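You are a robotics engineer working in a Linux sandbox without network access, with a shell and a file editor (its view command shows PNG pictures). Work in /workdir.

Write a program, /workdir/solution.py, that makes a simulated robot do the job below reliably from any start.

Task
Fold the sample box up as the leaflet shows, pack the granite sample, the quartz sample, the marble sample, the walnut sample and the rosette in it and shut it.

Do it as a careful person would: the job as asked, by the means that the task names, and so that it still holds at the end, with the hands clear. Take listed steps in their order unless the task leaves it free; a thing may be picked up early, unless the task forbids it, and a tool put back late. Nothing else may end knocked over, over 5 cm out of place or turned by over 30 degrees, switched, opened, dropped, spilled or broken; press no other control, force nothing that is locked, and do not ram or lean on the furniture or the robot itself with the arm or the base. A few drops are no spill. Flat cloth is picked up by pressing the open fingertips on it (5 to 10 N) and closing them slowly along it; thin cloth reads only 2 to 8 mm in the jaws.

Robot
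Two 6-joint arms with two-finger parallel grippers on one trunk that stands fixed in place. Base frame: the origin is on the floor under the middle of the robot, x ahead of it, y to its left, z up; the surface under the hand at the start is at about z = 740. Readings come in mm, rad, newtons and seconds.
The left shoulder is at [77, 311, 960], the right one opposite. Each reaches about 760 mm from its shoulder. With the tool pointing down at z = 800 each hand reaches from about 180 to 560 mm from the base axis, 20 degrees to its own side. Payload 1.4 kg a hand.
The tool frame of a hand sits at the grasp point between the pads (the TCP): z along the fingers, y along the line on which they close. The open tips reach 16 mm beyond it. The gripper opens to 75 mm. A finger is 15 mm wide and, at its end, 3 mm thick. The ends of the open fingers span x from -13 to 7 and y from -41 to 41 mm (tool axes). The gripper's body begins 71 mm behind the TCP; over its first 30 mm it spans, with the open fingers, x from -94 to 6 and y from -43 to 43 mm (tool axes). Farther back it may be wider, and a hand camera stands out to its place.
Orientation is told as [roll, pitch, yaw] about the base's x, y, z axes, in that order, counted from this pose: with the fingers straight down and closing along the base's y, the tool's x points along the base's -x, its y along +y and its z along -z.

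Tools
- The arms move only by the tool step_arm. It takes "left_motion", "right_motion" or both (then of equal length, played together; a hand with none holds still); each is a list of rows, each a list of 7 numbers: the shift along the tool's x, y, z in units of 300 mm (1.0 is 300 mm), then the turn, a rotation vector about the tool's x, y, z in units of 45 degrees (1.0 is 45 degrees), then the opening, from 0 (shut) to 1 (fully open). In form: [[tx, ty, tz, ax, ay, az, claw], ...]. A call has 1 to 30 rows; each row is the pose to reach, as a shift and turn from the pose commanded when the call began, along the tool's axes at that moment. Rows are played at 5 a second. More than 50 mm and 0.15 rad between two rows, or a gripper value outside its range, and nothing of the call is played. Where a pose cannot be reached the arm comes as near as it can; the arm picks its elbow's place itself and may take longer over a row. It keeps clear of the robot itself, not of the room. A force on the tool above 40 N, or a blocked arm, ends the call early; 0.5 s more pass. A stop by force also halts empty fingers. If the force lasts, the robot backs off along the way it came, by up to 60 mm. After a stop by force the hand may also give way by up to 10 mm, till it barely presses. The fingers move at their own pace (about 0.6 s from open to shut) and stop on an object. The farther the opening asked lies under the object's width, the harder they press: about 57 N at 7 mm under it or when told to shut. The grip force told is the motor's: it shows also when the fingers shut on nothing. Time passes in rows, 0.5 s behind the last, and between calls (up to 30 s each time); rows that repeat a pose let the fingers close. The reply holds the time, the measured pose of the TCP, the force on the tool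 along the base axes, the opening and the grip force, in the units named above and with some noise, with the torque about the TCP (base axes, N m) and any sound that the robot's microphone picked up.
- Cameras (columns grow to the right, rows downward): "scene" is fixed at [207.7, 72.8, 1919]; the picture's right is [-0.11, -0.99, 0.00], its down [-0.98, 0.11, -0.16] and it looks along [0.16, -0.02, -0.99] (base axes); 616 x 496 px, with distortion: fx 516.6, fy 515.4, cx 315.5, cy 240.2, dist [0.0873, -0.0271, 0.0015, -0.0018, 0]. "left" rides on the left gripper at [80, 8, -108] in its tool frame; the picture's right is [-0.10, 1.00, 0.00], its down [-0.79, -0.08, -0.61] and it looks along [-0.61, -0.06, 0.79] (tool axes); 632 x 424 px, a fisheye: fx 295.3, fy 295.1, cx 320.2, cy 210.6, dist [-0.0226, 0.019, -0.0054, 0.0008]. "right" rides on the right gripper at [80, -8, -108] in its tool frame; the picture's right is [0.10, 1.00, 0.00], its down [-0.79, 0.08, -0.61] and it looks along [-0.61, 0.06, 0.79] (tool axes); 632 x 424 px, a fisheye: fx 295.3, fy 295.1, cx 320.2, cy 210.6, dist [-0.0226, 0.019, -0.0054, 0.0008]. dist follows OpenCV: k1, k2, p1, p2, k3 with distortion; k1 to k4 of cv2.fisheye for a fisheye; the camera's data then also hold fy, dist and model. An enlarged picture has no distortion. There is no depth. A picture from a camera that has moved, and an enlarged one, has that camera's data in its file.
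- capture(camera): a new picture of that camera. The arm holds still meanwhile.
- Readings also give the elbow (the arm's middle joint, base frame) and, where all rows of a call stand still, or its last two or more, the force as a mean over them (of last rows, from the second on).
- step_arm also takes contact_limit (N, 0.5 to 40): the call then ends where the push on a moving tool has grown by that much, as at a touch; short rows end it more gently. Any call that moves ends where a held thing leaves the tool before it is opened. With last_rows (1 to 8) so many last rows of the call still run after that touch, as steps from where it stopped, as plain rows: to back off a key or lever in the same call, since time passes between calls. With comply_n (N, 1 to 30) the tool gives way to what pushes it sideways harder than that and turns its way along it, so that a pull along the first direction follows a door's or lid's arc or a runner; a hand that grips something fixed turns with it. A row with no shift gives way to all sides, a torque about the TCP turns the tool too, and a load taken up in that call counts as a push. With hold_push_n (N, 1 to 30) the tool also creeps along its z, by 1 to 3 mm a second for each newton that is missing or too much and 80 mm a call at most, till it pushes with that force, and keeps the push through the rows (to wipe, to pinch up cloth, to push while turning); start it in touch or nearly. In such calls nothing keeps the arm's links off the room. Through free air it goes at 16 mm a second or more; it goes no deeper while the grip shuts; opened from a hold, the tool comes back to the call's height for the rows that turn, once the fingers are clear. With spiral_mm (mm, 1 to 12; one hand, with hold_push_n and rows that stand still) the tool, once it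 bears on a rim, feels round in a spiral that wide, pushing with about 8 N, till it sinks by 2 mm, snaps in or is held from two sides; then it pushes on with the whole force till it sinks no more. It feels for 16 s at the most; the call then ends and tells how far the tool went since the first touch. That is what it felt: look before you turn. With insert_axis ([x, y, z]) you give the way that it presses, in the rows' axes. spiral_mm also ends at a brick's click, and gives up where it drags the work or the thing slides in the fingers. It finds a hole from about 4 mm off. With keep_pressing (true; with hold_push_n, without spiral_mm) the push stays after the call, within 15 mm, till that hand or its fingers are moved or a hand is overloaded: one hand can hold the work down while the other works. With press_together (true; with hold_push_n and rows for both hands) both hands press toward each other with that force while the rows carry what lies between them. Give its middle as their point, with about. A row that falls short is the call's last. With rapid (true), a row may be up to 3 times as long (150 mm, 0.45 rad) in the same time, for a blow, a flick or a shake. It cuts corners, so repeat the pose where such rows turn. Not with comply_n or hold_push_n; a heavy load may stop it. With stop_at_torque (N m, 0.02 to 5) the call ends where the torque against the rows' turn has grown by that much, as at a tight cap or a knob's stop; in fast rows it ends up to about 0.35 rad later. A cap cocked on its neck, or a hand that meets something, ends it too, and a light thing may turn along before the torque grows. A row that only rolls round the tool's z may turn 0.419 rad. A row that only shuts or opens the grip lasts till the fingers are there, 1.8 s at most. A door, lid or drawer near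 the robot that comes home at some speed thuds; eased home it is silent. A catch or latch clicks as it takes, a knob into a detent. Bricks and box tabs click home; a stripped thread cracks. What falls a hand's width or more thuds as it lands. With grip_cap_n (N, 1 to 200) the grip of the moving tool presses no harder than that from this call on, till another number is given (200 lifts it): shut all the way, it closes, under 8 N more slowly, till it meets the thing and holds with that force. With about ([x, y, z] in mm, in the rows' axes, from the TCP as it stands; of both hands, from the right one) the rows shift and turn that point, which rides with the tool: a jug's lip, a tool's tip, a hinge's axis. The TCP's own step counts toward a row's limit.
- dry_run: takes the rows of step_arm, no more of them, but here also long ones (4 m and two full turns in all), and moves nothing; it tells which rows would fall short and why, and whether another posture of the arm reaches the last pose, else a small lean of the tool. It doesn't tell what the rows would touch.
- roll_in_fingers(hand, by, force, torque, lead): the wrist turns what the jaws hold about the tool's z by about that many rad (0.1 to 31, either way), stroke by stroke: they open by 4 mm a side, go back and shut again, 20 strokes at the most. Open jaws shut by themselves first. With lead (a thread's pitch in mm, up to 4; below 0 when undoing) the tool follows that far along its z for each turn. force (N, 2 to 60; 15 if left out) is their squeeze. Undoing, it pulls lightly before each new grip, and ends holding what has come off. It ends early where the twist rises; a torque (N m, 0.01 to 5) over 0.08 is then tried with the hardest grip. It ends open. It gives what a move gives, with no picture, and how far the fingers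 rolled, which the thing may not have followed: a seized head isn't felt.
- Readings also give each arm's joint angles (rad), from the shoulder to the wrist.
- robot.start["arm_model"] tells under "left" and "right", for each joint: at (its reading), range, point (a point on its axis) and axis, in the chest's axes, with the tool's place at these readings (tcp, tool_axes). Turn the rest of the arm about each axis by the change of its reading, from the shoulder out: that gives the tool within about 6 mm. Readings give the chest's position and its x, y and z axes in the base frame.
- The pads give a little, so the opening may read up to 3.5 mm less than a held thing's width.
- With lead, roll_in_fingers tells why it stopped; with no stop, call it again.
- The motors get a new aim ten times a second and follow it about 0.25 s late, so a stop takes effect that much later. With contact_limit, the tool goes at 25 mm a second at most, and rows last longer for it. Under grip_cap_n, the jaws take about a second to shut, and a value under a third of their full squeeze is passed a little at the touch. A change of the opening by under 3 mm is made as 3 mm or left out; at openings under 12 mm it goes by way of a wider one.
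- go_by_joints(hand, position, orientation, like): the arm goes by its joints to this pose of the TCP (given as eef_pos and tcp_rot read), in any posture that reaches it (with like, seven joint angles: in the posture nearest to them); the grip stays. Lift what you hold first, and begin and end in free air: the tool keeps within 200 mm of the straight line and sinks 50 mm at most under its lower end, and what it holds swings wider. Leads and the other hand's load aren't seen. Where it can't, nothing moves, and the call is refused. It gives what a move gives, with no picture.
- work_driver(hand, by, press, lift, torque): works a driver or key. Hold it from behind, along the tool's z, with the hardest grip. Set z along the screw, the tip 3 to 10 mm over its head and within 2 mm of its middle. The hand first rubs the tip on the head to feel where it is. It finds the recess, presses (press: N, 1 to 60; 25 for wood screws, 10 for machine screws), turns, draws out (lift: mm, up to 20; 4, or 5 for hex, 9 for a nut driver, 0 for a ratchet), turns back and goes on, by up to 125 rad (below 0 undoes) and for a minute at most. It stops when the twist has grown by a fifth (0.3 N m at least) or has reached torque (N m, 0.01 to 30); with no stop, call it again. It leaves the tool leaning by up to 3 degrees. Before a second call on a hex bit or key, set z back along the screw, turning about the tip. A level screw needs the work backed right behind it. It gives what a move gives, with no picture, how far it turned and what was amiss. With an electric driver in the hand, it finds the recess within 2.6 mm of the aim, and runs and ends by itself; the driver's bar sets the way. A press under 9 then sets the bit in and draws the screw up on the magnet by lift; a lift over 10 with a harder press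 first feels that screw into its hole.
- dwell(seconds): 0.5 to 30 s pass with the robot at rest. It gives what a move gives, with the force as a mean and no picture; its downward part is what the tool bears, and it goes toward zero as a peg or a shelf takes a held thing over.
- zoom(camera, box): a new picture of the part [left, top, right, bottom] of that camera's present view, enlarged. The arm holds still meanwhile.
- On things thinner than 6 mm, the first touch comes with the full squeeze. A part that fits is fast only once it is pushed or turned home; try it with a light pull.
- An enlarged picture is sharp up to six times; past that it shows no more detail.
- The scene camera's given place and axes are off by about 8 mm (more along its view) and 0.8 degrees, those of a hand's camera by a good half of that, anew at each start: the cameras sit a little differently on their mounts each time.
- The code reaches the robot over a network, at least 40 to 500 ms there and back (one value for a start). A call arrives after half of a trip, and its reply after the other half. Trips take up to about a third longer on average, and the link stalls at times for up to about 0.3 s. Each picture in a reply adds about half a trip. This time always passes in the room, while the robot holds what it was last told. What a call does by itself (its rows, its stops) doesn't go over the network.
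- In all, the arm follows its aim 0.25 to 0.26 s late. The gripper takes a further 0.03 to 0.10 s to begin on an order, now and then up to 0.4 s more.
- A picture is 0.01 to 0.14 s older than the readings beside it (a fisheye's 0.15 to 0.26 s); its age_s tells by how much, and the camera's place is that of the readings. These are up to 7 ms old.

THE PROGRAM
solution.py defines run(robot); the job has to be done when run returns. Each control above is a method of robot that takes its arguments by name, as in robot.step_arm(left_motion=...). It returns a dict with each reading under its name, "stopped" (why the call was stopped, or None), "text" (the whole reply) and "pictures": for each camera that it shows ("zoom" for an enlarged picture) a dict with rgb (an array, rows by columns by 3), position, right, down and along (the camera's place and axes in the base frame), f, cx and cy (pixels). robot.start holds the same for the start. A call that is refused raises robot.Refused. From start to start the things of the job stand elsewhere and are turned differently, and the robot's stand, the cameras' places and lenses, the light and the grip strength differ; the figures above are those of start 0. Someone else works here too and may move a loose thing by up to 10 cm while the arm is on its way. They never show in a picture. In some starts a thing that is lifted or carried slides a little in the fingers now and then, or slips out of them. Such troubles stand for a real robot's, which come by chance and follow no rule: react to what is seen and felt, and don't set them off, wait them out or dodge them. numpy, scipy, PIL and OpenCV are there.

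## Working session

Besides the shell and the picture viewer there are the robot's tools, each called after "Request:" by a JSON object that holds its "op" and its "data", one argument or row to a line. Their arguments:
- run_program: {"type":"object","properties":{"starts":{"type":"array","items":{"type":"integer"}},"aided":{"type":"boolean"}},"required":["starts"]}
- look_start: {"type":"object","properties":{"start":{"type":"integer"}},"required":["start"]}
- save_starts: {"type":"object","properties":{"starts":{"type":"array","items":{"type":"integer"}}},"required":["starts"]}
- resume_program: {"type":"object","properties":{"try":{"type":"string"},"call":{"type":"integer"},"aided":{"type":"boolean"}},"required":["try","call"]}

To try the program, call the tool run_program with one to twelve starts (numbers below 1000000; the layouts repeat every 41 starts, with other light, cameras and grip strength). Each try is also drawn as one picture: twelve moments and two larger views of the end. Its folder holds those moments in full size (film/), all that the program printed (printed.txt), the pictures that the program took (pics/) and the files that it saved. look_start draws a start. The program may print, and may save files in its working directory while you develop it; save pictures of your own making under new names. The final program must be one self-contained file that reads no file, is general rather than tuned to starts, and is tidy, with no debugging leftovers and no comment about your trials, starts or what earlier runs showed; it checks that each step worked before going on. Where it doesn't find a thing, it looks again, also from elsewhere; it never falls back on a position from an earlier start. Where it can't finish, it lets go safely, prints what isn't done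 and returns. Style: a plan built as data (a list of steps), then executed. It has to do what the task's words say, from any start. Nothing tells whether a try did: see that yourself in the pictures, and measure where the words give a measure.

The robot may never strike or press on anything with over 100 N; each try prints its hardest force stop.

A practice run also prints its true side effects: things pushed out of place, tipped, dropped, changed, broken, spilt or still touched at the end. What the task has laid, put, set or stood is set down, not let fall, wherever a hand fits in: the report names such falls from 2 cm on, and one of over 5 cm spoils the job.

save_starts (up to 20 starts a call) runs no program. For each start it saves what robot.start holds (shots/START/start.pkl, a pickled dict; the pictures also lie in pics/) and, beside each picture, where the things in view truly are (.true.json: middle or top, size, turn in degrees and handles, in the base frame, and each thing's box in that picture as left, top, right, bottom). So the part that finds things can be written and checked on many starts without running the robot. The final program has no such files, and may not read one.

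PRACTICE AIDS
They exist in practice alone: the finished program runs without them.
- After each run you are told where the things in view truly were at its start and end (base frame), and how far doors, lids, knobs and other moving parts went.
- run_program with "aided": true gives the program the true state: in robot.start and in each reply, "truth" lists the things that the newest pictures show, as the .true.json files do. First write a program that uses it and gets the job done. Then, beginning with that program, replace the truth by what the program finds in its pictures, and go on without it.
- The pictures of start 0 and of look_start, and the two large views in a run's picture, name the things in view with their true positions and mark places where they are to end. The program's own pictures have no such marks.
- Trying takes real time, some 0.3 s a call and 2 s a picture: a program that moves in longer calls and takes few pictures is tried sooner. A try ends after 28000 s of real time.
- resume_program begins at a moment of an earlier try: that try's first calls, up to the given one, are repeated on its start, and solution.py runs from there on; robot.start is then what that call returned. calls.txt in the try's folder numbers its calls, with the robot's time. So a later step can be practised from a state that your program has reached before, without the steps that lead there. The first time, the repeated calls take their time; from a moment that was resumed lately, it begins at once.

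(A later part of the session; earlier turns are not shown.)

View /workdir/tmp/a.png

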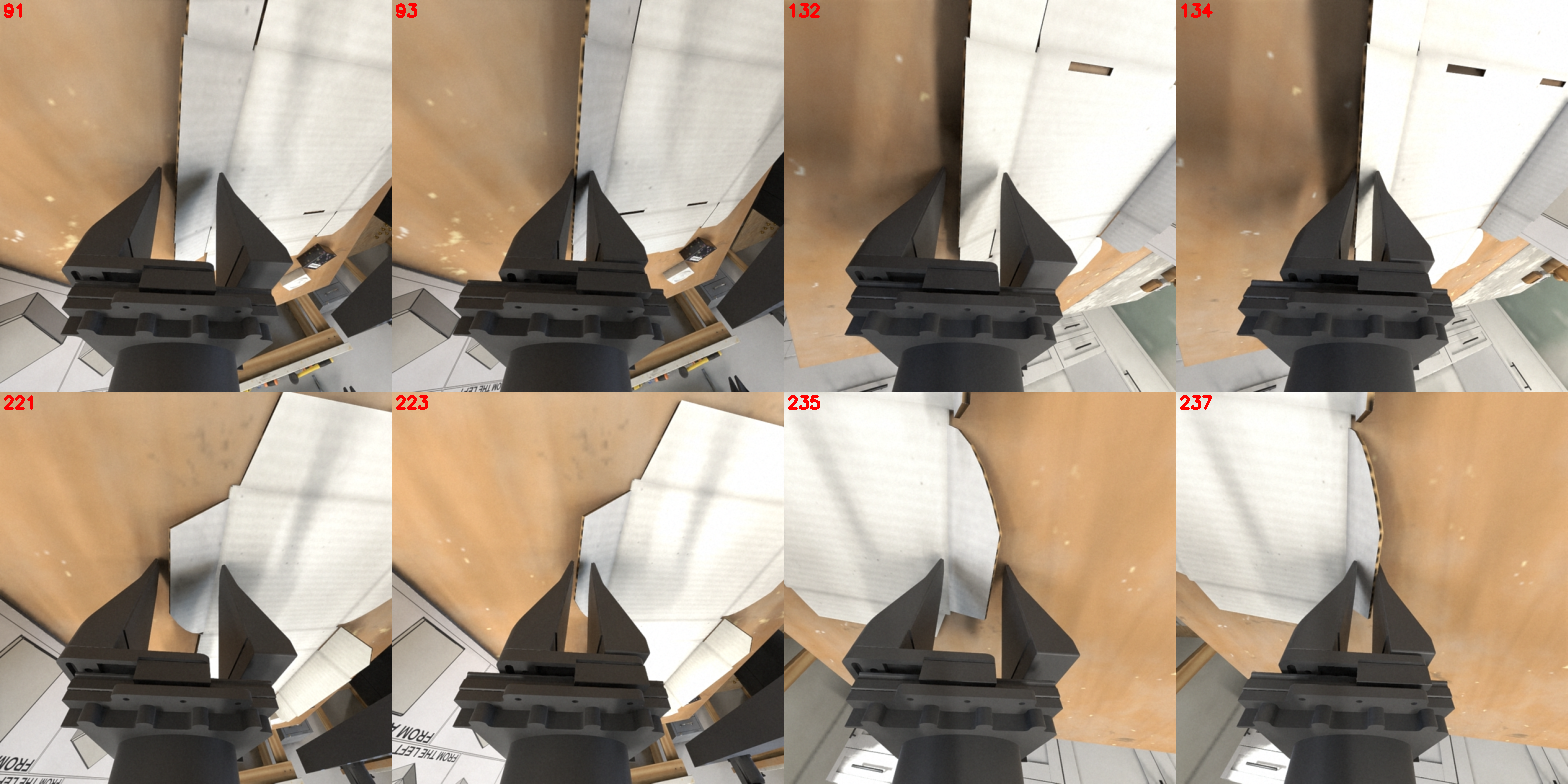

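```bash
cd /workdir; ls; wc -l src/*.py; cat mk.sh; cat src/j_plan.py
```

```text
blank.py
cal.py
dt.sh
exp
fit.py
kin.py
lg.sh
mk.sh
montage.py
mv.sh
old
pics
pr.sh
runs
shots
show.py
sm.sh
solution.py
src
start0
state
tmp
vis.py
   198 src/a_base.py
   173 src/b_arm.py
   116 src/c_box.py
   119 src/d_view.py
   116 src/dev.py
   682 src/e_strokes.py
   307 src/f_room.py
   469 src/g_eyes.py
   253 src/h_watch.py
   451 src/i_job.py
   147 src/j_plan.py
  3031 total
#!/bin/bash
cd /workdir; cat src/[a-z]_*.py src/dev.py "$1" > solution.py; python3 -c "import solution"


# ---------------------------------------------------------------- the plan

class Step:
    """One step of the plan: what does it, its strokes (the main one first), the angles that it is to leave and the least ones."""

    vital = True      # whether the steps after it need it
    spare = False     # whether it only makes good what the steps before it may have left amiss

    def __init__(self, title, do, kinds, leaves, least, tries=4):
        self.title, self.do, self.kinds, self.leaves, self.least, self.tries = title, do, kinds, leaves, least, tries

    def act(self, angles):
        return Act(angles, *self.kinds(angles))

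    def done(self, scene, margin=0):
        return all(scene.angles[name] >= angle - margin for name, angle in self.least.items())


class BendStep(Step):
    def __init__(self, title, panel, least, tops=(124,)):
        super().__init__(title, Job.bend, lambda angles: [Bend.kinds(panel, angles, tops)], {panel: 70}, {panel: least}, 8)
        self.panel = panel
        self.start = Step(title, Job.flip, lambda angles: [Flip.kinds(panel, angles)], {panel: 18}, {panel: RAISED}, 12)


class RollStep(Step):
    def __init__(self):
        leaves = {**LATCHED, "back wall": 39, "right back ear": 85, "left back ear": 85}
        super().__init__("roll the inner wall in", Job.roll, self.strokes, leaves, {}, 6)

    @staticmethod
    def strokes(angles):
        right, left = (Pinch.kinds(side + " side", angles, (95,), (-50, -25, -10, 10, 25, 50)) for side in SIDES)
        return [Roll.kinds(angles), Hold.kinds((20, 40), 27), right, left, right + left, Prop.kinds(angles)]

    def done(self, scene, margin=0):
        return latched(scene.angles)


class PressStep(Step):
    vital, spare = False, True

    def __init__(self):
        super().__init__("press the tabs home", Job.press, lambda angles: [Press.kinds(angles)], {}, {}, 4)

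    def done(self, scene, margin=0):
        return scene.tabs_home


class HeaveStep(Step):
    def __init__(self, least, spare=False):
        super().__init__("lift the back wall", Job.crease, lambda angles: [Heave.kinds(angles), Hold.kinds((-40, -10))],
                         {"back wall": 34}, {"back wall": least})
        self.spare = spare


class PackStep(Step):
    vital = False

    def __init__(self, name):
        super().__init__(f"pack the {name}", Job.pack, lambda angles: [Put.kinds(name)], {}, {}, 12)
        self.sample = name

    def done(self, scene, margin=0):
        return self.sample in scene.packed if margin else scene.stowed(self.sample)


class ShutStep(Step):
    def __init__(self):
        super().__init__("shut the lid", Job.shut, lambda angles: [Swing.kinds(angles), Guide.kinds()],
                         {"back wall": 90, "lid": 91, "lid flap": 88}, {}, 5)

    def done(self, scene, margin=0):
        return scene.angles["back wall"] + scene.angles["lid"] > 176


def bend_steps(*how):
    step = BendStep(*how)
    return [step.start, step]


def wing_steps(name):
    start, bend = bend_steps(f"crease the {name}", name, 65)
    flatten = Step(f"crease the {name} well", Job.flatten, lambda angles: [Flatten.kinds(name)], {name: 95}, {name: 88}, 6)
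    flatten.start = bend
    return [start, bend, flatten]


def ear_step(name):
    rest = 72 if "back" in name else 63
    return Step(f"fold the {name} in", Job.crease, lambda angles: [Twist.kinds(name, angles), Hold.kinds((-25, 0, 25))], {name: rest}, {name: rest - 5})


def make_plan(sides):
    plan = []
    for side in sides:
        plan += bend_steps(f"fold the {side} side up", side + " side", 48, (124, 100))
    plan += [BendStep(f"crease the {side} side well", side + " side", 65) for side in sides]
    plan += bend_steps("crease the inner wall", "inner wall", 58)
    for side in sides:
        plan += wing_steps(side + " lid wing")
    plan += bend_steps("crease the lid flap", "lid flap", 60)
    plan += [ear_step(f"{side} {end} ear") for end in ("front", "back") for side in sides]
    plan += [HeaveStep(29),
             Step("fold the back wall up", Job.crease, lambda angles: [Shove.kinds(angles), Hold.kinds((-58, -45), 28)],
                  {"back wall": 44}, {"back wall": 40}),
             Step("fold the front wall up", Job.crease, lambda angles: [Raise.kinds(angles), Hold.kinds((10, 35))],
                  {"front wall": 36, "inner wall": 54}, {"front wall": 26}),
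             RollStep(), PressStep(), HeaveStep(22, spare=True)]
    return plan + [PackStep(name) for name in SAMPLES] + [ShutStep()]


def side_order(scene):
    """The sides of the box, the one that the hands reach better first."""
    def ease(side):
        flip, bend = bend_steps("", side + " side", 0, (124, 100))
        return min(scene.cast(flip.act(scene.angles), scene.box).score, scene.cast(bend.act({**scene.angles, **flip.leaves}), scene.box).score)

    return sorted(SIDES, key=ease, reverse=True)


def execute(job, plan):
    """Works through the plan; gives the steps that are not done."""
    undone = []
    for i, step in enumerate(plan):
        if not job.attend(step, [later for later in plan[i + 1:] if not later.spare]):
            if step.vital:
                return undone + plan[i:]
            undone.append(step)
    return undone


def work(job):
    try:
        job.survey()
        undone = execute(job, make_plan(side_order(job.scene)))
    except job.faults as fault:
        print(f"cannot begin: {fault}")
        undone = make_plan(list(SIDES))
    if undone:
        job.let_go()
        print("Not done: " + "; ".join(dict.fromkeys(step.title for step in undone)) + ".")
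    else:
        job.park()
        print("The box is folded, packed and shut.")
```

```bash
cd /workdir; cat src/i_job.py
```

```text
# ----------------------------------------------------------------- the job

RAISED = 16.0    # a panel that stands off the table by this angle is easy to fork


class Job(Watch):
    coming, tried = (), 0    # the steps after this one, and the tries at it so far
    laden = None             # how and where the sample in hand was taken
    upset = False            # whether a try was broken off

    def hover(self, hand, stroke, alone=True):
        """Takes a hand to where a stroke begins and looks; tells whether the box is about where it was thought to be."""
        box, first = self.scene.box, stroke.keys()[0]
        there = self.travel(hand, box @ first.pose, first.gap)
        if there and self.glance(self.look(hand)):
            return True
        self.inspect(hand, alone=alone)
        return differ(box, self.scene.box) < 20 and self.travel(hand, self.scene.box @ first.pose, first.gap)

    def play(self, hand, way, box=None, cap=200):
        return self.body.move({hand: way}, box or self.scene.box, grip_cap_n=cap)

    def tip(self, hand, box, finger=0):
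        """Where a fingertip, or the middle between the two, is in the frame of the box."""
        arm = self.arms[hand]
        return box.inv() @ (arm.pose @ (TIP + vec(0, finger * arm.width / 2, 0)))

    def let_go(self):
        """Takes both hands off the work and to their rests, whatever they were doing."""
        self.body.wait(0.6)
        for arm in self.arms.values():
            arm.aim_at_reading()
            arm.in_doubt = True
        if self.laden:
            self.put_back()
        for hand, arm in self.arms.items():
            if arm.pose.p[2] < TABLE_Z + 90:
                self.play(hand, [To(gap=max(arm.gap, 30), rows=3), To(arm.pose.shifted(70 * UP), speed=80)], Pose())
        self.park()

    def attend(self, step, coming):
        """Works at a step till it is done or its tries are used up; tells whether it is done well enough to go on."""
        self.coming, self.scene.refused = coming, []
        for self.tried in range(step.tries):
            try:
                if self.upset:
                    self.let_go()
                    self.inspect("right", {}, step.leaves)
                self.upset = False
                if step.done(self.scene):
                    break
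                self.take_on(step)
            except self.faults as fault:
                print(f"{step.title}: {fault}")
                self.upset = True
        return not self.upset and step.done(self.scene, 6)

    def take_on(self, step):
        step.do(self, step)

    # Making room

    def carry(self, hand, handle, boxes):
        self.park(OTHER[hand])
        if not self.hover(hand, handle):
            return False
        end = boxes[-1]
        way = [to.placed(self.scene.box) for to in handle.land()] + [handle.bear().placed(box) for box in boxes[1:]]
        stop = self.play(hand, way + [handle.at(rows=3).placed(end)], Pose())
        held = self.arms[hand].pose @ handle.at().pose.inv()
        self.scene.box = on_table(*held.p[:2], held.yaw())
        self.play(hand, handle.leave())
        self.inspect(hand)
        return not stop and differ(end, self.scene.box) < 30

    def clear_away(self):
        """Draws one of the samples that lie nearest to the box away from it."""
        scene = self.scene
        nearest = sorted(scene.samples, key=lambda name: norm(scene.box @ card_points(scene.angles) - scene.samples[name].p).min())
        return any(self.slide(name, scene.samples[name].p[1] + 120) for name in nearest)

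    def arrange(self, step, berths=None):
        """Finds a hand with room for the step, carrying the box where it must."""
        scene, berths = self.scene, berths or {}
        for attempt in range(6):
            act = step.act(scene.angles)
            cast = scene.cast(act, scene.box)
            crowds = attempt == 0 and any(scene.berth(name, scene.box) < least for name, least in berths.items())
            if cast.score > (9 if attempt == 0 else -5) and cast.room > 7 and not crowds:
                break
            handles = scene.handles() or cast.room <= TIGHT and Drag.kinds()
            legs = handles and scene.carrying(handles, act, self.wishes(step), berths)
            if legs:
                all(self.carry(*leg) for leg in legs)
            elif cast.room > TIGHT or not self.clear_away():
                break
        else:
            cast = scene.cast(step.act(scene.angles), scene.box)
        if cast.room <= 0:
            raise Trouble("no hand has room for it")
        return cast

    def wishes(self, step):
        angles, acts = self.scene.angles, []
        for before, after in zip([step] + self.coming, self.coming[:3]):
            angles = {**angles, **before.leaves}
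            acts.append(after.act(angles))
        return acts

    def begin(self, step):
        """Has the helping hand hold the box and the main hand hover; gives the main hand and the strokes."""
        for _ in range(4):
            cast = self.arrange(step)
            hand, helper = cast.hand, OTHER[cast.hand]
            strokes = [kinds[i] for kinds, i in zip(step.kinds(self.scene.angles), cast.picks)]
            if len(strokes) == 1:
                self.park(helper)
                if self.hover(hand, strokes[0]):
                    return hand, strokes
                continue
            self.park(hand)
            if self.hover(helper, strokes[1]):
                box, (near, *down) = self.scene.box, strokes[1].land()
                self.play(helper, down, self.home_in(helper, near, box))
                if self.hover(hand, strokes[0], False):
                    return hand, strokes
                self.play(helper, strokes[1].leave(), box)
        raise Trouble("the box does not stay in its place")

    def finish(self, step, hand, stroke, holder=None):
        self.play(hand, stroke.leave())
        if holder:
            self.play(OTHER[hand], holder.leave())
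        self.inspect(hand, step.leaves)

    def home_in(self, hand, to, frame, cap=200):
        """Plays a waypoint and makes up for the level miss that the joints' friction leaves; gives the frame that does so."""
        goal = frame @ to.pose.p
        for _ in range(3):
            self.play(hand, [to, To(rows=2)], frame, cap)
            miss = (goal - self.arms[hand].pose.p) * (1, 1, 0)
            if not 1.2 < norm(miss) < 9:
                break
            frame = frame.shifted(0.7 * miss)
        return frame

    # Folding

    def flip(self, step):
        """Pinches a flat panel by its edge and rolls it off the table."""
        hand, (flip,) = self.begin(step)
        roll, before = 0, self.scene.angles[flip.touches[0]]
        flip.pin_back(12 * (self.scene.slips % 2) * ("side" in flip.touches[0]))
        stop = self.play(hand, flip.land()) or self.play(hand, [To(gap=0)], cap=flip.SQUEEZE)
        if not stop and flip.gripped(self.arms[hand].width):
            for k in (1, 2):
                stop = stop or self.play(hand, flip.roll(roll, k * flip.ROLL / 2), cap=flip.SQUEEZE + k % 2)
                roll = roll if stop else k * flip.ROLL / 2
        self.play(hand, flip.leave(roll))
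        self.inspect(hand, step.leaves)
        self.scene.slips = self.scene.slips + 1 if self.scene.angles[flip.touches[0]] < min(before + 5, RAISED) else 0

    def crease(self, step):
        """Forks a panel, bends it over, holds it there till the crease has set and lets it spring back."""
        hand, strokes = self.begin(step)
        strokes[0].tried = self.tried
        if not self.play(hand, strokes[0].fork() + strokes[0].bend()):
            self.body.wait(4)
        self.finish(step, hand, *strokes)

    def bend(self, step):
        """Creases a panel; one that lies too low for the fork is first raised further."""
        low = self.scene.angles[step.panel] < (22 if self.tried % 2 else RAISED - 3.5)
        return self.flip(step.start) if low else self.crease(step)

    def flatten(self, step):
        """Lays a wing over; one that leans out too far for that is first bent again."""
        return self.crease(step) if step.start.done(self.scene) else self.bend(step.start)

    def back_up(self, hand, roll, gap, load):
        """Plays a waypoint of the beak and moves its aim till the backing fingertip holds the wall upright."""
        for _ in range(4):
            if self.play(hand, [roll.beak(gap, load)]):
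                return False
            miss = -84 - self.tip(hand, self.scene.box, roll.side)[1]
            if abs(miss) < 2.5:
                return True
            roll.lead = np.clip(roll.lead + 0.8 * miss, -14, 14)
        return False

    def stand_wall(self, hand, roll):
        """Stands the front wall up and takes it and the inner wall between the fingers."""
        return (not self.play(hand, roll.land() + roll.stand()) and self.back_up(hand, roll, 70, 0)
                and not self.play(hand, [roll.beak(*how) for how in ((48, 0), (36, 0.25), (24, 0.45), (24, 0.6))])
                and any(self.back_up(hand, roll, 24, load) for load in (0.8, 0.6))
                and self.arms[hand].width < 32 and abs(self.tip(hand, self.scene.box, roll.side)[2] - 38) < 11)

    def reach(self, hand, stroke):
        first = stroke.keys()[0]
        self.travel(hand, self.scene.box @ first.pose, first.gap)

    def roll(self, step):
        """One hand holds the front wall upright while the other tucks the ears behind it; then the inner wall goes over them."""
        hand, (roll, holder, *pinches, second, prop) = self.begin(step)
        first, helper = next(pinch for pinch in pinches if pinch.name != second.name), OTHER[hand]
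        if not self.stand_wall(hand, roll):
            self.play(hand, [roll.beak(OPEN, 0)] + (roll.land() + roll.stand())[::-1])
            self.play(helper, holder.leave())
            self.inspect(hand, {name: self.scene.angles[name] for name in ("front wall", "wall top", "inner wall")})
            return
        self.play(helper, holder.leave())
        sprung = {name: self.scene.angles[name] for name in step.leaves}
        self.scene.angles.update(roll.moves)
        self.reach(helper, first)
        self.play(helper, first.land())
        self.play(helper, first.leave())
        self.reach(helper, second)
        self.play(helper, second.land(10))
        roll.lead = 0
        self.play(hand, roll.roll())
        self.play(helper, second.leave())
        self.reach(helper, prop)
        self.play(helper, prop.fork() + prop.bend())
        self.latch(hand, roll)
        self.play(helper, prop.leave())
        self.play(hand, roll.leave())
        self.inspect(hand, sprung, {**sprung, "front wall": 54, "wall top": 30}, step.leaves)

    def latch(self, hand, roll):
        """Pushes the inner wall down and its tabs into their slots."""
        height, self.body.heard = 60, ""
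        for press in (16, 24, 24) + (30,) * 11:
            self.play(hand, [roll.push(height - 5, press), To(rows=2)])
            self.body.wait(1)
            height = self.tip(hand, self.scene.box, -roll.side)[2]
            if height < 35:
                break
        self.press_home(hand, roll)

    def press_home(self, hand, roll):
        """Squeezes the wall and presses on its top by turns, till both tabs have clicked, and then presses the top level."""
        self.play(hand, [roll.palm(0, 22, rows=6)])
        for _ in range(16):
            self.play(hand, [To(rows=1)])
            self.play(hand, [roll.palm(0, 30)], cap=7)
            self.body.wait(3.5)
            self.scene.tabs_home = self.body.heard.count("click") > 1
            if self.scene.tabs_home:
                self.play(hand, [roll.palm(0, 30, 22, rows=3)])
                self.body.wait(8)
                break

    def press(self, step):
        hand, (press,) = self.begin(step)
        if not self.play(hand, press.land()):
            self.press_home(hand, press)
        self.finish(step, hand, press)

    # Packing

    def note_place(self, name, place):
        """Keeps where a sample is: in the box's frame if it is in the box."""
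        scene = self.scene
        scene.samples.pop(name, None)
        scene.packed.pop(name, None)
        if place and place.p[2] > TABLE_Z + 1:
            scene.packed[name] = scene.box.inv() @ place
        elif place:
            scene.samples[name] = place

    def reach_for(self, hand, name, stroke):
        """Takes a hand to where a stroke on a sample begins and looks; gives the sample's pose if it is still about there."""
        place, first = self.scene.whereabouts()[name], stroke.keys()[0]
        self.park(OTHER[hand])
        there = self.travel(hand, place @ first.pose, first.gap)
        seen = self.spot([self.look(hand)], name, place)
        self.note_place(name, seen)
        return seen if there else None

    def search(self, name):
        self.hunt()
        if name not in self.scene.samples:
            self.look_in_box(name)

    def look_in_box(self, name):
        """Looks for a sample on the floor of the box and on the other samples."""
        sights = self.inspect("left", {}, {})
        for height in (CARD, CARD + 20):
            if name not in self.scene.packed:
                self.note_place(name, self.spot(sights, name, self.scene.box.shifted(height * UP), 72, 90, 0))

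    def slide(self, name, least_y=-999):
        way = self.scene.sliding(name, least_y)
        if way is None:
            return False
        hand, slide = way
        place = self.reach_for(hand, name, slide)
        if place:
            self.play(hand, slide.draw(), place)
            self.play(hand, slide.leave(), place)
            self.note_place(name, self.spot([self.look(hand)], name, place @ Pose(slide.way * slide.length), 32, 45))
        if name not in self.scene.samples:
            self.hunt()
        stayed = place and name in self.scene.samples and norm(self.scene.samples[name].p - place.p) < slide.length / 3
        self.scene.failed_slide = slide if stayed else None
        return True

    def pack(self, step):
        name, scene = step.sample, self.scene
        if name not in scene.whereabouts():
            return self.search(name)
        self.arrange(step)
        grips = self.make_room(step) if name in scene.whereabouts() else None
        if grips and self.pick_up(name, grips[0]):
            self.set_down(name, grips[1])

    def make_room(self, step):
        """The grips for a sample; if there are none, it is drawn to a handier place or the box is taken from its side."""
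        name, scene = step.sample, self.scene
        for berth in (50, 90, 130):
            grips = scene.grips(name)
            if grips or name not in scene.samples or self.slide(name):
                return grips
            self.arrange(step, {name: berth})
        self.clear_away()

    def holds(self, take):
        return -4 < self.arms["left"].width - take.width < 2

    def pick_up(self, name, take):
        place = self.reach_for("left", name, take)
        if not place:
            return False
        self.note_place(name, None)
        self.laden = take, self.home_in("left", take.at(26, take.wide), place)
        self.play("left", [take.at(0, take.wide, speed=80), take.at(0, take.width + 6, rows=2)], self.laden[1])
        self.play("left", [To(gap=0), take.at(0), To(rows=2)], self.laden[1], take.FORCE)
        if self.holds(take):
            self.play("left", [take.at(68, speed=100)], self.laden[1], take.FORCE)
        if not self.holds(take):
            self.put_back()
            self.note_place(name, place)
        return bool(self.laden)

    def put_back(self):
        """Lets go of a sample where it was taken."""
        (take, place), self.laden = self.laden, None
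        if self.arms["left"].width > 30:
            if norm((place @ take.grip.p - self.arms["left"].goal.p)[:2]) > 10:
                self.travel("left", place @ take.at(68).pose, laden=True)
            self.play("left", [take.at(0, speed=80)], place, take.FORCE)
        self.play("left", [To(gap=take.wide, rows=3), take.at(68, take.wide)], place)

    def set_down(self, name, put):
        scene, arm = self.scene, self.arms["left"]
        for _ in range(3):
            self.travel("left", scene.box @ put.keys()[0].pose, laden=True)
            sight = self.look("left")
            if not self.holds(put) or self.glance(sight):
                break
            self.inspect("right", alone=False)
        else:
            return self.put_back()
        if self.holds(put):
            self.grip_as_seen(sight, name, put)
            frame = self.home_in("left", put.at(26, speed=100), scene.box, put.FORCE)
            self.play("left", [put.at(8, speed=60), put.at(-2, speed=40), To(rows=2)], frame, put.FORCE)
        self.laden = None
        if not self.holds(put):
            return self.play("left", [put.at(75, put.width)])
        lies = arm.pose @ put.grip.inv() @ put.place
        self.play("left", [put.at(0, put.width + 7, rows=3), put.at(25, put.width + 7, speed=80), put.at(75, put.width)], frame)
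        sight, meant = self.look("left"), scene.box @ put.place
        seen = self.spot([sight], name, meant)
        if seen and norm(seen.p - meant.p) < 15:
            self.note_place(name, on_table(*lies.p[:2], lies.yaw()).shifted(put.place.p[2] * UP))
        else:
            self.look_in_box(name)

    def grip_as_seen(self, sight, name, put):
        """Makes up for how a sample has slid or tipped in the fingers."""
        meant = sight.arm.pose @ put.grip.inv() @ put.place
        shape = BlockShape(name, None, meant @ Pose(-TABLE_Z * UP))
        along, tip = (0, 4) if PLACES[name][2] == "y" else (1, 5)
        states, doubt = around(np.zeros(6), (along, 15, 3), (3, 9, 3), (tip, 24, 6)), np.full(6, 0.8)
        doubt[[along, 3, tip]] = 4, 2, 4
        state = states[(scores([sight], shape, states, 2) - unlikely(states, doubt).sum(1)).argmax()]
        state = polish([sight], shape, state, state, doubt)[0]
        merit, shown = borne_out([sight], shape, state)
        if merit.sum() > 0.4 * (3 + shown.sum()):
            put.grip = put.place @ (shape.frame @ state_poses(state)).inv() @ sight.arm.pose

    # Shutting

    def bear_on_wall(self, hand, guide):
        """Tells whether the fingertips bear on the top of the front wall; where they have slid off it, they try again."""
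        for _ in range(3):
            _, y, z = self.tip(hand, self.scene.box)
            if z > 47:
                break
            self.play(hand, [guide.at(y, z, rows=2), guide.at(y, 70)])
            guide.lead[1] += 2.5 * np.sign(guide.TOP - y)
            self.play(hand, guide.land())
        guide.lead = np.zeros(3)
        return self.tip(hand, self.scene.box)[2] > 47

    def lower_lid(self, hand, swing, opening, within):
        """Presses on the lid, as hard as it takes to bring it to a slope; tells whether it came there."""
        for _ in range(7):
            if self.play(hand, swing.lower(opening)):
                return False
            miss = swing.opening(self.tip(hand, self.scene.box)) - opening
            if abs(miss) < within:
                return True
            swing.firmer += np.clip(0.09 * miss, -0.8, 0.8)
        return abs(miss) < 2 * within

    def tuck(self, hand, swing, guide, deeper):
        """Pushes the flap in over the front wall and the lid down after it; tells whether the flap has gone in."""
        helper, box = OTHER[hand], self.scene.box
        for _ in range(4):
            self.body.move({helper: [guide.push_in(deeper), To(rows=2)], hand: [swing.hold()]}, box)
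            miss = vec(guide.along, guide.IN + deeper, guide.HIGH) - self.tip(helper, box)
            if abs(miss[1]) < 2:
                break
            guide.lead += 0.9 * miss * (0, 1, 1)
        self.play(hand, swing.tuck())
        guide.lead = np.zeros(3)
        return -10 < swing.opening(self.tip(hand, box)) < 12

    def shut(self, step):
        """One hand swings the lid over; the other holds the box and then pushes the flap in behind the front wall."""
        hand, (swing, guide) = self.begin(step)
        helper, sprung = OTHER[hand], {name: self.scene.angles[name] for name in step.leaves}
        if not self.bear_on_wall(helper, guide):
            self.play(helper, guide.leave())
            return self.inspect(hand)
        tucked, over = False, not self.play(hand, swing.fork() + swing.bend()) and self.lower_lid(hand, swing, 43, 3.5)
        for k, deeper in enumerate((2, 5, 8) if over else ()):
            self.play(helper, guide.make_way()[k > 0:])
            self.lower_lid(hand, swing, 33, 6)
            tucked = self.lower_lid(hand, swing, 24, 2.5) and self.tuck(hand, swing, guide, deeper)
            if tucked:
                break
        self.play(helper, guide.make_way()[1:] + guide.leave()[1:])
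        if tucked:
            self.play(hand, swing.press())
        self.play(hand, swing.leave())
        self.inspect(hand, sprung, {"back wall": 86, "lid": 70, "lid flap": 76}, step.leaves)
```

```bash
cd /workdir; sed -n 1,345p src/e_strokes.py
```

```text
# ----------------------------------------------------------------- strokes
# A stroke gives the waypoints of one hand in the frame of the box.

def upright(camera, lean=0.0, toward=0.0):
    """Tool axes with the fingers down and the camera toward azimuth `camera`; the top then leans toward `toward`."""
    return rz(toward) @ ry(lean) @ rz(camera - toward) @ np.diag([1.0, -1.0, -1.0])


def across(lean, side, tilt):
    """Tool axes for fingers that close across a crease. The top leans outward by `lean` and toward the camera,
    which is on `side`, by `tilt`."""
    return ry(lean) @ rx(-tilt * side) @ upright(90 * side)


def tool(at, R, point=TIP):
    """The pose that has `point` of the tool at `at`."""
    return Pose(at - R @ point, R)


def rim(width, angle, strip=0.0):
    """The lower edge of a panel's free rim in its crease's frame; a strip behind the crease turns half as far."""
    return vec(0, 0, CARD / 2) + ry(-angle) @ vec(width, 0, -CARD / 2) + (ry(-angle / 2) - np.eye(3)) @ vec(strip, 0, 0)


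class Stroke:
    hands = HANDS
    touches = ()      # the panels that it is meant to touch
    moves = {}        # the angles to which it takes panels
    beside = [slice(None)]    # the keys that it is at during each stroke of the other hand
    cost = 0.0        # how much less it is liked than the plainest of its kind
    slack = 0.0       # how far it is to keep from the other panels
    weight = 1.0      # how much carrying a good place for it is worth
    tried = 0         # how often its step has been tried

    def keys(self):
        """The waypoints by which its room is judged; the first is where it begins."""
        raise NotImplementedError

    def firmness(self, hand, poses, pushes, slips):
        """How firm the arm is for it at these poses and wrenches, counted as room, after so many slips."""
        return np.full(poses.p.shape[:-1], np.inf)


class Flip(Stroke):
    """Starts a panel off the table: one fingertip pins the card behind the crease, the other grips the rim and
    the hand rolls over."""

    ROLL, PIN, SQUEEZE = 34.0, 24.0, 17

    def __init__(self, name, angles, along, side, tilt):
        self.frame, self.side, self.tilt = PANELS[name].frame(along), side, tilt
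        self.pin = vec(-2.5 if name == "inner wall" else -4, 0, CARD)
        self.span = rim(PANELS[name].width, max(angles[name], 0))[0] + 1
        self.touches, self.cost = (name,), abs(tilt) / 2 + abs(along) / 30

    @classmethod
    def kinds(cls, name, angles):
        return [cls(name, angles, a, s, t) for a in PANELS[name].grips for s in (1, -1) for t in (-15, 0, 15)]

    def firmness(self, hand, poses, pushes, slips):
        """The grip holds less well far from the shoulder and where the hand rolls toward it."""
        reach = (poses.p - SHOULDER[hand])[..., :2]
        inward = self.side * (unit(reach) * unit(poses.R[..., :2, 1])).sum(-1)
        return np.minimum(495 - norm(reach), np.interp(slips, (0, 3), (17, 4)) + 60 * np.maximum(0.6 - inward, 0))

    def pin_back(self, by):
        """With the pin farther from the crease, the squeeze helps to lift the panel."""
        self.pin[0] -= by
        self.span += by

    def at(self, roll, wider=0.0, shift=(0, 0, 0), pin=0.0, lift=0.0, **how):
        gap = self.span + wider
        inner, outer = vec(6 * np.sign(self.tilt), -self.side * (gap / 2 + 3), 16), vec(0, self.side * gap / 2, 16)
        pose = tool(self.pin + shift, across(3 - roll, self.side, self.tilt), inner)
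        lift = lift * (ry(-roll) @ UP)
        return To(pose, gap if wider else None, [(-pin * UP - lift, inner), (lift, outer)], **how).placed(self.frame)

    def land(self):
        return [self.at(0, 7, (-2, 0, 8)), self.at(0, 7, (-2, 0, -1), speed=50), self.at(0, 7, (-2, 0, -1), self.PIN - 3, -7, speed=100)]

    def gripped(self, width):
        """Takes in where the fingers found the rim; tells whether they did."""
        off = self.span - 1 - width
        self.pin[0] += np.clip(off, -6, 6)
        self.span -= np.clip(off, -6, 6)
        return abs(off) < 9

    def roll(self, start, end):
        return [self.at(a, pin=self.PIN, lift=6 * min(a / 24, 1)) for a in np.linspace(start, end, 3)[1:]]

    def leave(self, roll=ROLL):
        return [self.at(roll, 12, pin=8, rows=2), self.at(roll, 12, (0, 0, 2)), self.at(roll, 12, (0, 0, 50))]

    def keys(self):
        return [self.at(0, 7, (-2, 0, 65)), self.land()[-1], self.at(self.ROLL, 1, pin=self.PIN, lift=6), self.leave()[-1]]


class Bend(Stroke):
    """Forks the rim of a raised panel, pinches it and bends it well over, so that it springs back about upright."""

    def __init__(self, name, angles, along, side, tilt, lean, top):
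        panel, self.top = PANELS[name], top
        self.frame, self.width, self.side, self.tilt = panel.frame(along), panel.width, side, tilt
        self.rest, self.strip = max(angles[name], 13), 6.9 * (name == "inner wall")
        self.lean = min(lean, 90 - self.rest)
        self.depth = min((rim(self.width, self.rest)[2] - 3 * sin(self.lean) - 0.5) / cos(self.lean) - 6 * abs(sin(tilt)), 24)
        self.touches = (name, *(n for n in PANELS if PANELS[n].parent == name))
        self.cost = abs(tilt) / 3 + abs(along) / 30 + abs(lean - 15) / 2 + (124 - top) * 0.6

    @classmethod
    def kinds(cls, name, angles, tops):
        return [cls(name, angles, *how) for how in product(PANELS[name].grips, (1, -1), (-15, 0, 15), (15, 8), tops)]

    def gap(self, angle):
        slant = max(90 - self.lean - angle, 0)
        return (self.depth * sin(slant) + CARD) / cos(slant)

    def at(self, angle, wider=0.0, shift=(0, 0, 0), press=0.0, **how):
        gap = min(self.gap(angle) + max(wider, 0), OPEN)
        place = rim(self.width, angle, self.strip * (angle > self.rest)) + shift
        pose = tool(place, across(min(self.lean, 90 - angle), self.side, self.tilt), vec(0, self.side * gap / 2, 16 - self.depth))
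        return To(pose, gap + min(wider, 0), [(-press * UP, TIP)], **how).placed(self.frame)

    def fork(self):
        return [self.at(self.rest, 17, (13, 0, 30)), self.at(self.rest, 17, (10, 0, 0), speed=80), self.at(self.rest, rows=2)]

    def bend(self):
        """Where the panel has not come along before, the inner fingertip bears on it at first."""
        return ([self.at(a, -2, press=min(self.tried, 3) * (a < 50)) for a in np.linspace(self.rest, 90 - self.lean, 9)[1:]]
                + [self.at(90 - self.lean, -3)]
                + [self.at(a, -3, press=4) for a in np.linspace(90 - self.lean, self.top, 8)[1:]] + [To(rows=2)])

    def leave(self):
        return [self.at(a, -3) for a in (self.top - 18, 85, 75)] + [self.at(75, 24, (8, 0, 0), rows=2), self.at(75, 24, (10, 0, 50))]

    def keys(self):
        return [self.at(self.rest, 17, (13, 0, 60)), self.fork()[1], self.at(90, -3), self.at(self.top, -3, press=4), self.leave()[-1]]


class Flatten(Stroke):
    """One fingertip pins the lid; the other finger closes on a standing wing or flap and lays it down, so that it
    springs back past upright."""

    LEAN, PIN, WIDE, NARROW = 22.0, 55.0, 72.0, 22.0

    def __init__(self, name, along, side, tilt):
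        self.frame, self.side, self.tilt = PANELS[name].frame(along), side, tilt
        self.touches, self.cost = (name,), abs(tilt) / 3 + abs(along) / 30

    @classmethod
    def kinds(cls, name):
        return [cls(name, a, s, t) for a in PANELS[name].grips for s in (1, -1) for t in (-15, 0, 15)]

    def at(self, gap, out=0.0, up=0.0, pin=0.0, lay=0.0, **how):
        inner, outer = vec(6 * np.sign(self.tilt), -self.side * (gap / 2 + 3), 16), vec(0, self.side * gap / 2, 16)
        pose = tool(vec(out - self.PIN, 0, CARD + up), across(-self.LEAN, self.side, self.tilt), inner)
        return To(pose, gap, [(-pin * UP, inner), (-lay * UP, outer)], **how).placed(self.frame)

    def fork(self):
        return [self.at(OPEN, 22, 10), self.at(OPEN, 0, 6, speed=80), self.at(self.WIDE, 0, -1, 12, speed=100)]

    def bend(self):
        return [self.at(gap, 0, -1, 12, lay, rows=3) for gap, lay in ((60, 3), (48, 8), (36, 12), (self.NARROW, 16))] + [To(rows=2)]

    def leave(self):
        return [self.at(45, 0, -1, 8, 3, rows=3), self.at(self.WIDE, 0, -1, 4, rows=4), self.at(OPEN, 4, 6), self.at(OPEN, 8, 55)]

    def keys(self):
        return [self.at(OPEN, 22, 60), self.fork()[0], self.fork()[-1], self.bend()[-2]]


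class Hold(Stroke):
    """The shut fingertips pressed on the floor of the box."""

    def __init__(self, place, camera, lean, toward, press):
        self.place, self.R, self.press = vec(*place, CARD), upright(camera, lean, toward), press
        self.corner = vec(6, 3, 16) * np.r_[-np.sign(np.round(self.R[2, :2], 2)), 1]
        self.cost = abs(lean - 20) / 4 + abs(place[0]) / 6

    @classmethod
    def kinds(cls, rows, press=18.0):
        return [cls((x, y), c + t, lean, t, press) for x in (-40, 0, 40) for y in rows for t in range(0, 360, 45)
                for lean, c in ((10, 0), (25, 0), (25, 45), (25, -45), (25, 90), (25, -90), (40, 75), (40, -75))]

    def at(self, height, press=0.0, **how):
        return To(tool(self.place + height * UP, self.R, self.corner), 0, [(-press * UP, self.corner)], **how)

    def land(self):
        return [self.at(8), self.at(-1, speed=50), self.at(-1, self.press, speed=100)]

    def leave(self):
        return [self.at(-1), self.at(85)]

    def keys(self):
        return [self.at(85), self.at(0, self.press)]


class Twist(Stroke):
    """Pinches an ear from above and turns it round its crease."""

    WALL = 80.0

    def __init__(self, name, angles, side, tilt):
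        wall = PANELS[name].parent
        self.frame, self.side, self.tilt = PANELS[wall].frame(), side, tilt
        self.end = np.sign(PANELS[name].out[1] * PANELS[wall].out[0])
        self.rest, self.start, self.top = angles[wall], angles[name], 127.0 if "back" in name else 110.0
        self.touches, self.moves, self.cost = (name, wall), {name: self.top, wall: self.WALL}, abs(tilt) / 3

    @classmethod
    def kinds(cls, name, angles):
        return [cls(name, angles, s, t) for s in (1, -1) for t in (-15, 0, 15)]

    def at(self, angle, gap=0.0, out=0.0, wall=WALL, **how):
        radius = 32 if self.side != self.end else 42
        ear = turn_about((0, 0, CARD / 2), ry(90 - wall)) @ turn_about((0, self.end * 78, 0), rz(self.end * angle))
        pose = ear @ tool(vec(0, self.end * (78 + radius), 30 + out), across(0, self.side, self.tilt))
        return To(pose, gap, [], **how).placed(self.frame)

    def fork(self):
        to_rest = Pose(self.frame.R @ (rim(45, self.rest) - rim(45, self.WALL)))
        return [self.at(self.start, 40, 60).placed(to_rest), self.at(self.start, 40, speed=100).placed(to_rest), self.at(self.start, 3, rows=3)]

    def bend(self):
        return ([self.at(a, speed=np.interp(a, (30, 80), (150, 50))) for a in np.linspace(self.start, self.top, 10)]
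                + [self.at(self.top, rows=3)])

    def leave(self):
        wall = (self.WALL + self.rest) / 2
        return [self.at(90), self.at(75), self.at(75, 36, wall=wall, rows=3), self.at(75, 36, 60, wall=wall)]

    def keys(self):
        return self.fork()[:2] + [self.at(a) for a in (55, self.top)] + self.leave()[-1:]


class Raise(Stroke):
    """Pinches the standing inner wall and lifts the front wall by it."""

    TOP, DEPTH = 78.0, 22.0
    touches, moves = ("front wall", "wall top", "inner wall"), {"front wall": TOP, "inner wall": 30}

    def __init__(self, angles, side, tilt):
        self.frame, self.side, self.tilt = PANELS["front wall"].frame(), side, tilt
        self.start, self.rest = angles["front wall"], angles["wall top"] + angles["inner wall"]
        self.cost = abs(tilt) / 3

    @classmethod
    def kinds(cls, angles):
        return [cls(angles, s, t) for s in (1, -1) for t in (-15, 0, 15)]

    def at(self, angle, gap=0.0, out=0.0, lift=0.0, **how):
        slope = min(self.rest + angle, np.interp(angle, (0, self.TOP), (self.rest + 15, 105)))
        place = vec(0, 0, CARD / 2) + ry(-angle) @ vec(57.9, 0, 0) + ry(-slope) @ vec(49.1 - self.DEPTH + out, 0, 0)
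        return To(tool(place, across(90 - slope, self.side, self.tilt)), gap, [(ry(-angle) @ UP * lift, TIP)], **how).placed(self.frame)

    def fork(self):
        return [self.at(self.start, 44, 60), self.at(self.start, 44, speed=100), self.at(self.start, 3, rows=3), self.at(self.start)]

    def bend(self):
        return [self.at(a, lift=2.5, speed=100) for a in np.linspace(self.start, self.TOP, 9)[1:]] + [self.at(self.TOP, lift=2.5, rows=2)]

    def leave(self):
        return [self.at(60), self.at(42), self.at(42, 40, rows=3), self.at(42, 40, 45)]

    def keys(self):
        return self.fork()[:2] + [self.at(35), self.bend()[-1]] + self.leave()[-1:]


class Heave(Stroke):
    """Pinches a wing hard and swings the lid and the back wall up by it."""

    TOP = 78.0
    touches = ("back wall", "lid", "lid flap", "right lid wing", "left lid wing")
    moves = {"back wall": TOP, "lid": 0}

    def __init__(self, wing, angles, camera, tilt, slant):
        name = wing + " lid wing"
        self.sign, self.camera, self.tilt, self.slant = SIDES[wing], camera, tilt, slant
        self.rest, self.back, self.lid = angles[name], angles["back wall"], angles["lid"]
        self.frame = PANELS[name].frame(self.sign * np.interp(tilt, (20, 60), (-25, 5)))
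        self.cost = abs(tilt - 30) / 10 + abs(slant - 98) / 5

    @classmethod
    def kinds(cls, angles):
        grips = [(-1, 0), (-1, 20), (1, 15), (1, 30), (1, 45), (1, 60)]
        return [cls(w, angles, c, t, slant) for w in SIDES for c, t in grips for slant in (98, 106)]

    def at(self, back, lid, gap=0.0, out=0.0, pull=0.0, **how):
        R = across(90 - self.slant, self.sign * self.camera, self.tilt * self.camera)
        place = vec(0, 0, CARD / 2) + ry(-(self.rest if gap else self.slant)) @ vec(17, 0, 0)
        flat = self.frame @ tool(place - out * R[:, 2], R)
        hinge = flat.inv() @ vec(92 * self.sign, 132.6, 1.5)
        pose = fold({"back wall": back, "lid": lid})["lid"] @ flat
        return To(pose, gap, [(rx(back) @ UP * pull, hinge)], **how)

    def fork(self):
        start = self.back, self.lid
        return [self.at(*start, 40, 55), self.at(*start, 40, speed=100), self.at(*start, 3, rows=3), self.at(*start)]

    def bend(self):
        way = np.linspace((self.back, self.lid), (self.TOP, -7), 8)[1:]
        return [self.at(b, lid, pull=np.interp(b, (20, 80), (2, 4)), speed=120) for b, lid in way] + [To(rows=2)]

    def leave(self):
        rest = 36
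        return [self.at(rest + 15, -3, pull=1), self.at(rest, -3), self.at(rest, -3, 40, rows=3), self.at(rest, -3, 40, 55)]

    def keys(self):
        return self.fork()[:2] + self.bend()[3:7:3] + self.leave()[-1:]


class Shove(Stroke):
    """Shut fingertips reach behind one end of the raised back wall and push it toward the holding hand."""

    TOP = 95.0
    touches = ("back wall", "lid", "right back ear", "left back ear", "right lid wing", "left lid wing")
    moves = {"back wall": TOP, "lid": 3}

    def __init__(self, angles, end, behind, lean, camera):
        self.end, self.rest, self.behind, self.lean, self.camera = end, angles["back wall"], behind, lean, camera
        self.cost = abs(lean - 50) / 3 + abs(behind) / 10

    @classmethod
    def kinds(cls, angles):
        return [cls(angles, *how) for how in product((1, -1), (-15, 0, 15), (42, 50), (-90, 90))]

    def at(self, angle, clear=0.0, out=0.0, push=0.0, **how):
        along, normal = vec(0, cos(angle), sin(angle)), vec(0, -sin(angle), cos(angle))
        place = vec(self.end * (80 + out), 81.6, 1.5) + 42 * along - (7 + clear) * normal + UP * max(out - 45, 0) * 1.5
        toward = 90 - self.end * (90 - np.interp(angle, (50, 105), (self.behind, 45)))
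        R = upright(toward + self.end * self.camera, np.interp(angle, (50, 105), (self.lean, 30)), toward)
        return To(tool(place, R), 0, [(push * (normal - vec(0.7 * self.end, 0, 0)), TIP)], **how)

    def fork(self):
        return [self.at(self.rest, 8, 45), self.at(self.rest, 8, speed=80)]

    def bend(self):
        way = np.linspace(self.rest, self.TOP, 8)
        return [self.at(a, push=np.interp(a, (self.rest, 70, 95), (0, 2.5, 4.5)), speed=80) for a in way] + [To(rows=2)]

    def leave(self):
        return [self.at(self.TOP - 5, push=2), self.at(60), self.at(55, 10), self.at(55, 10, 45), self.at(55, 10, 80)]
```

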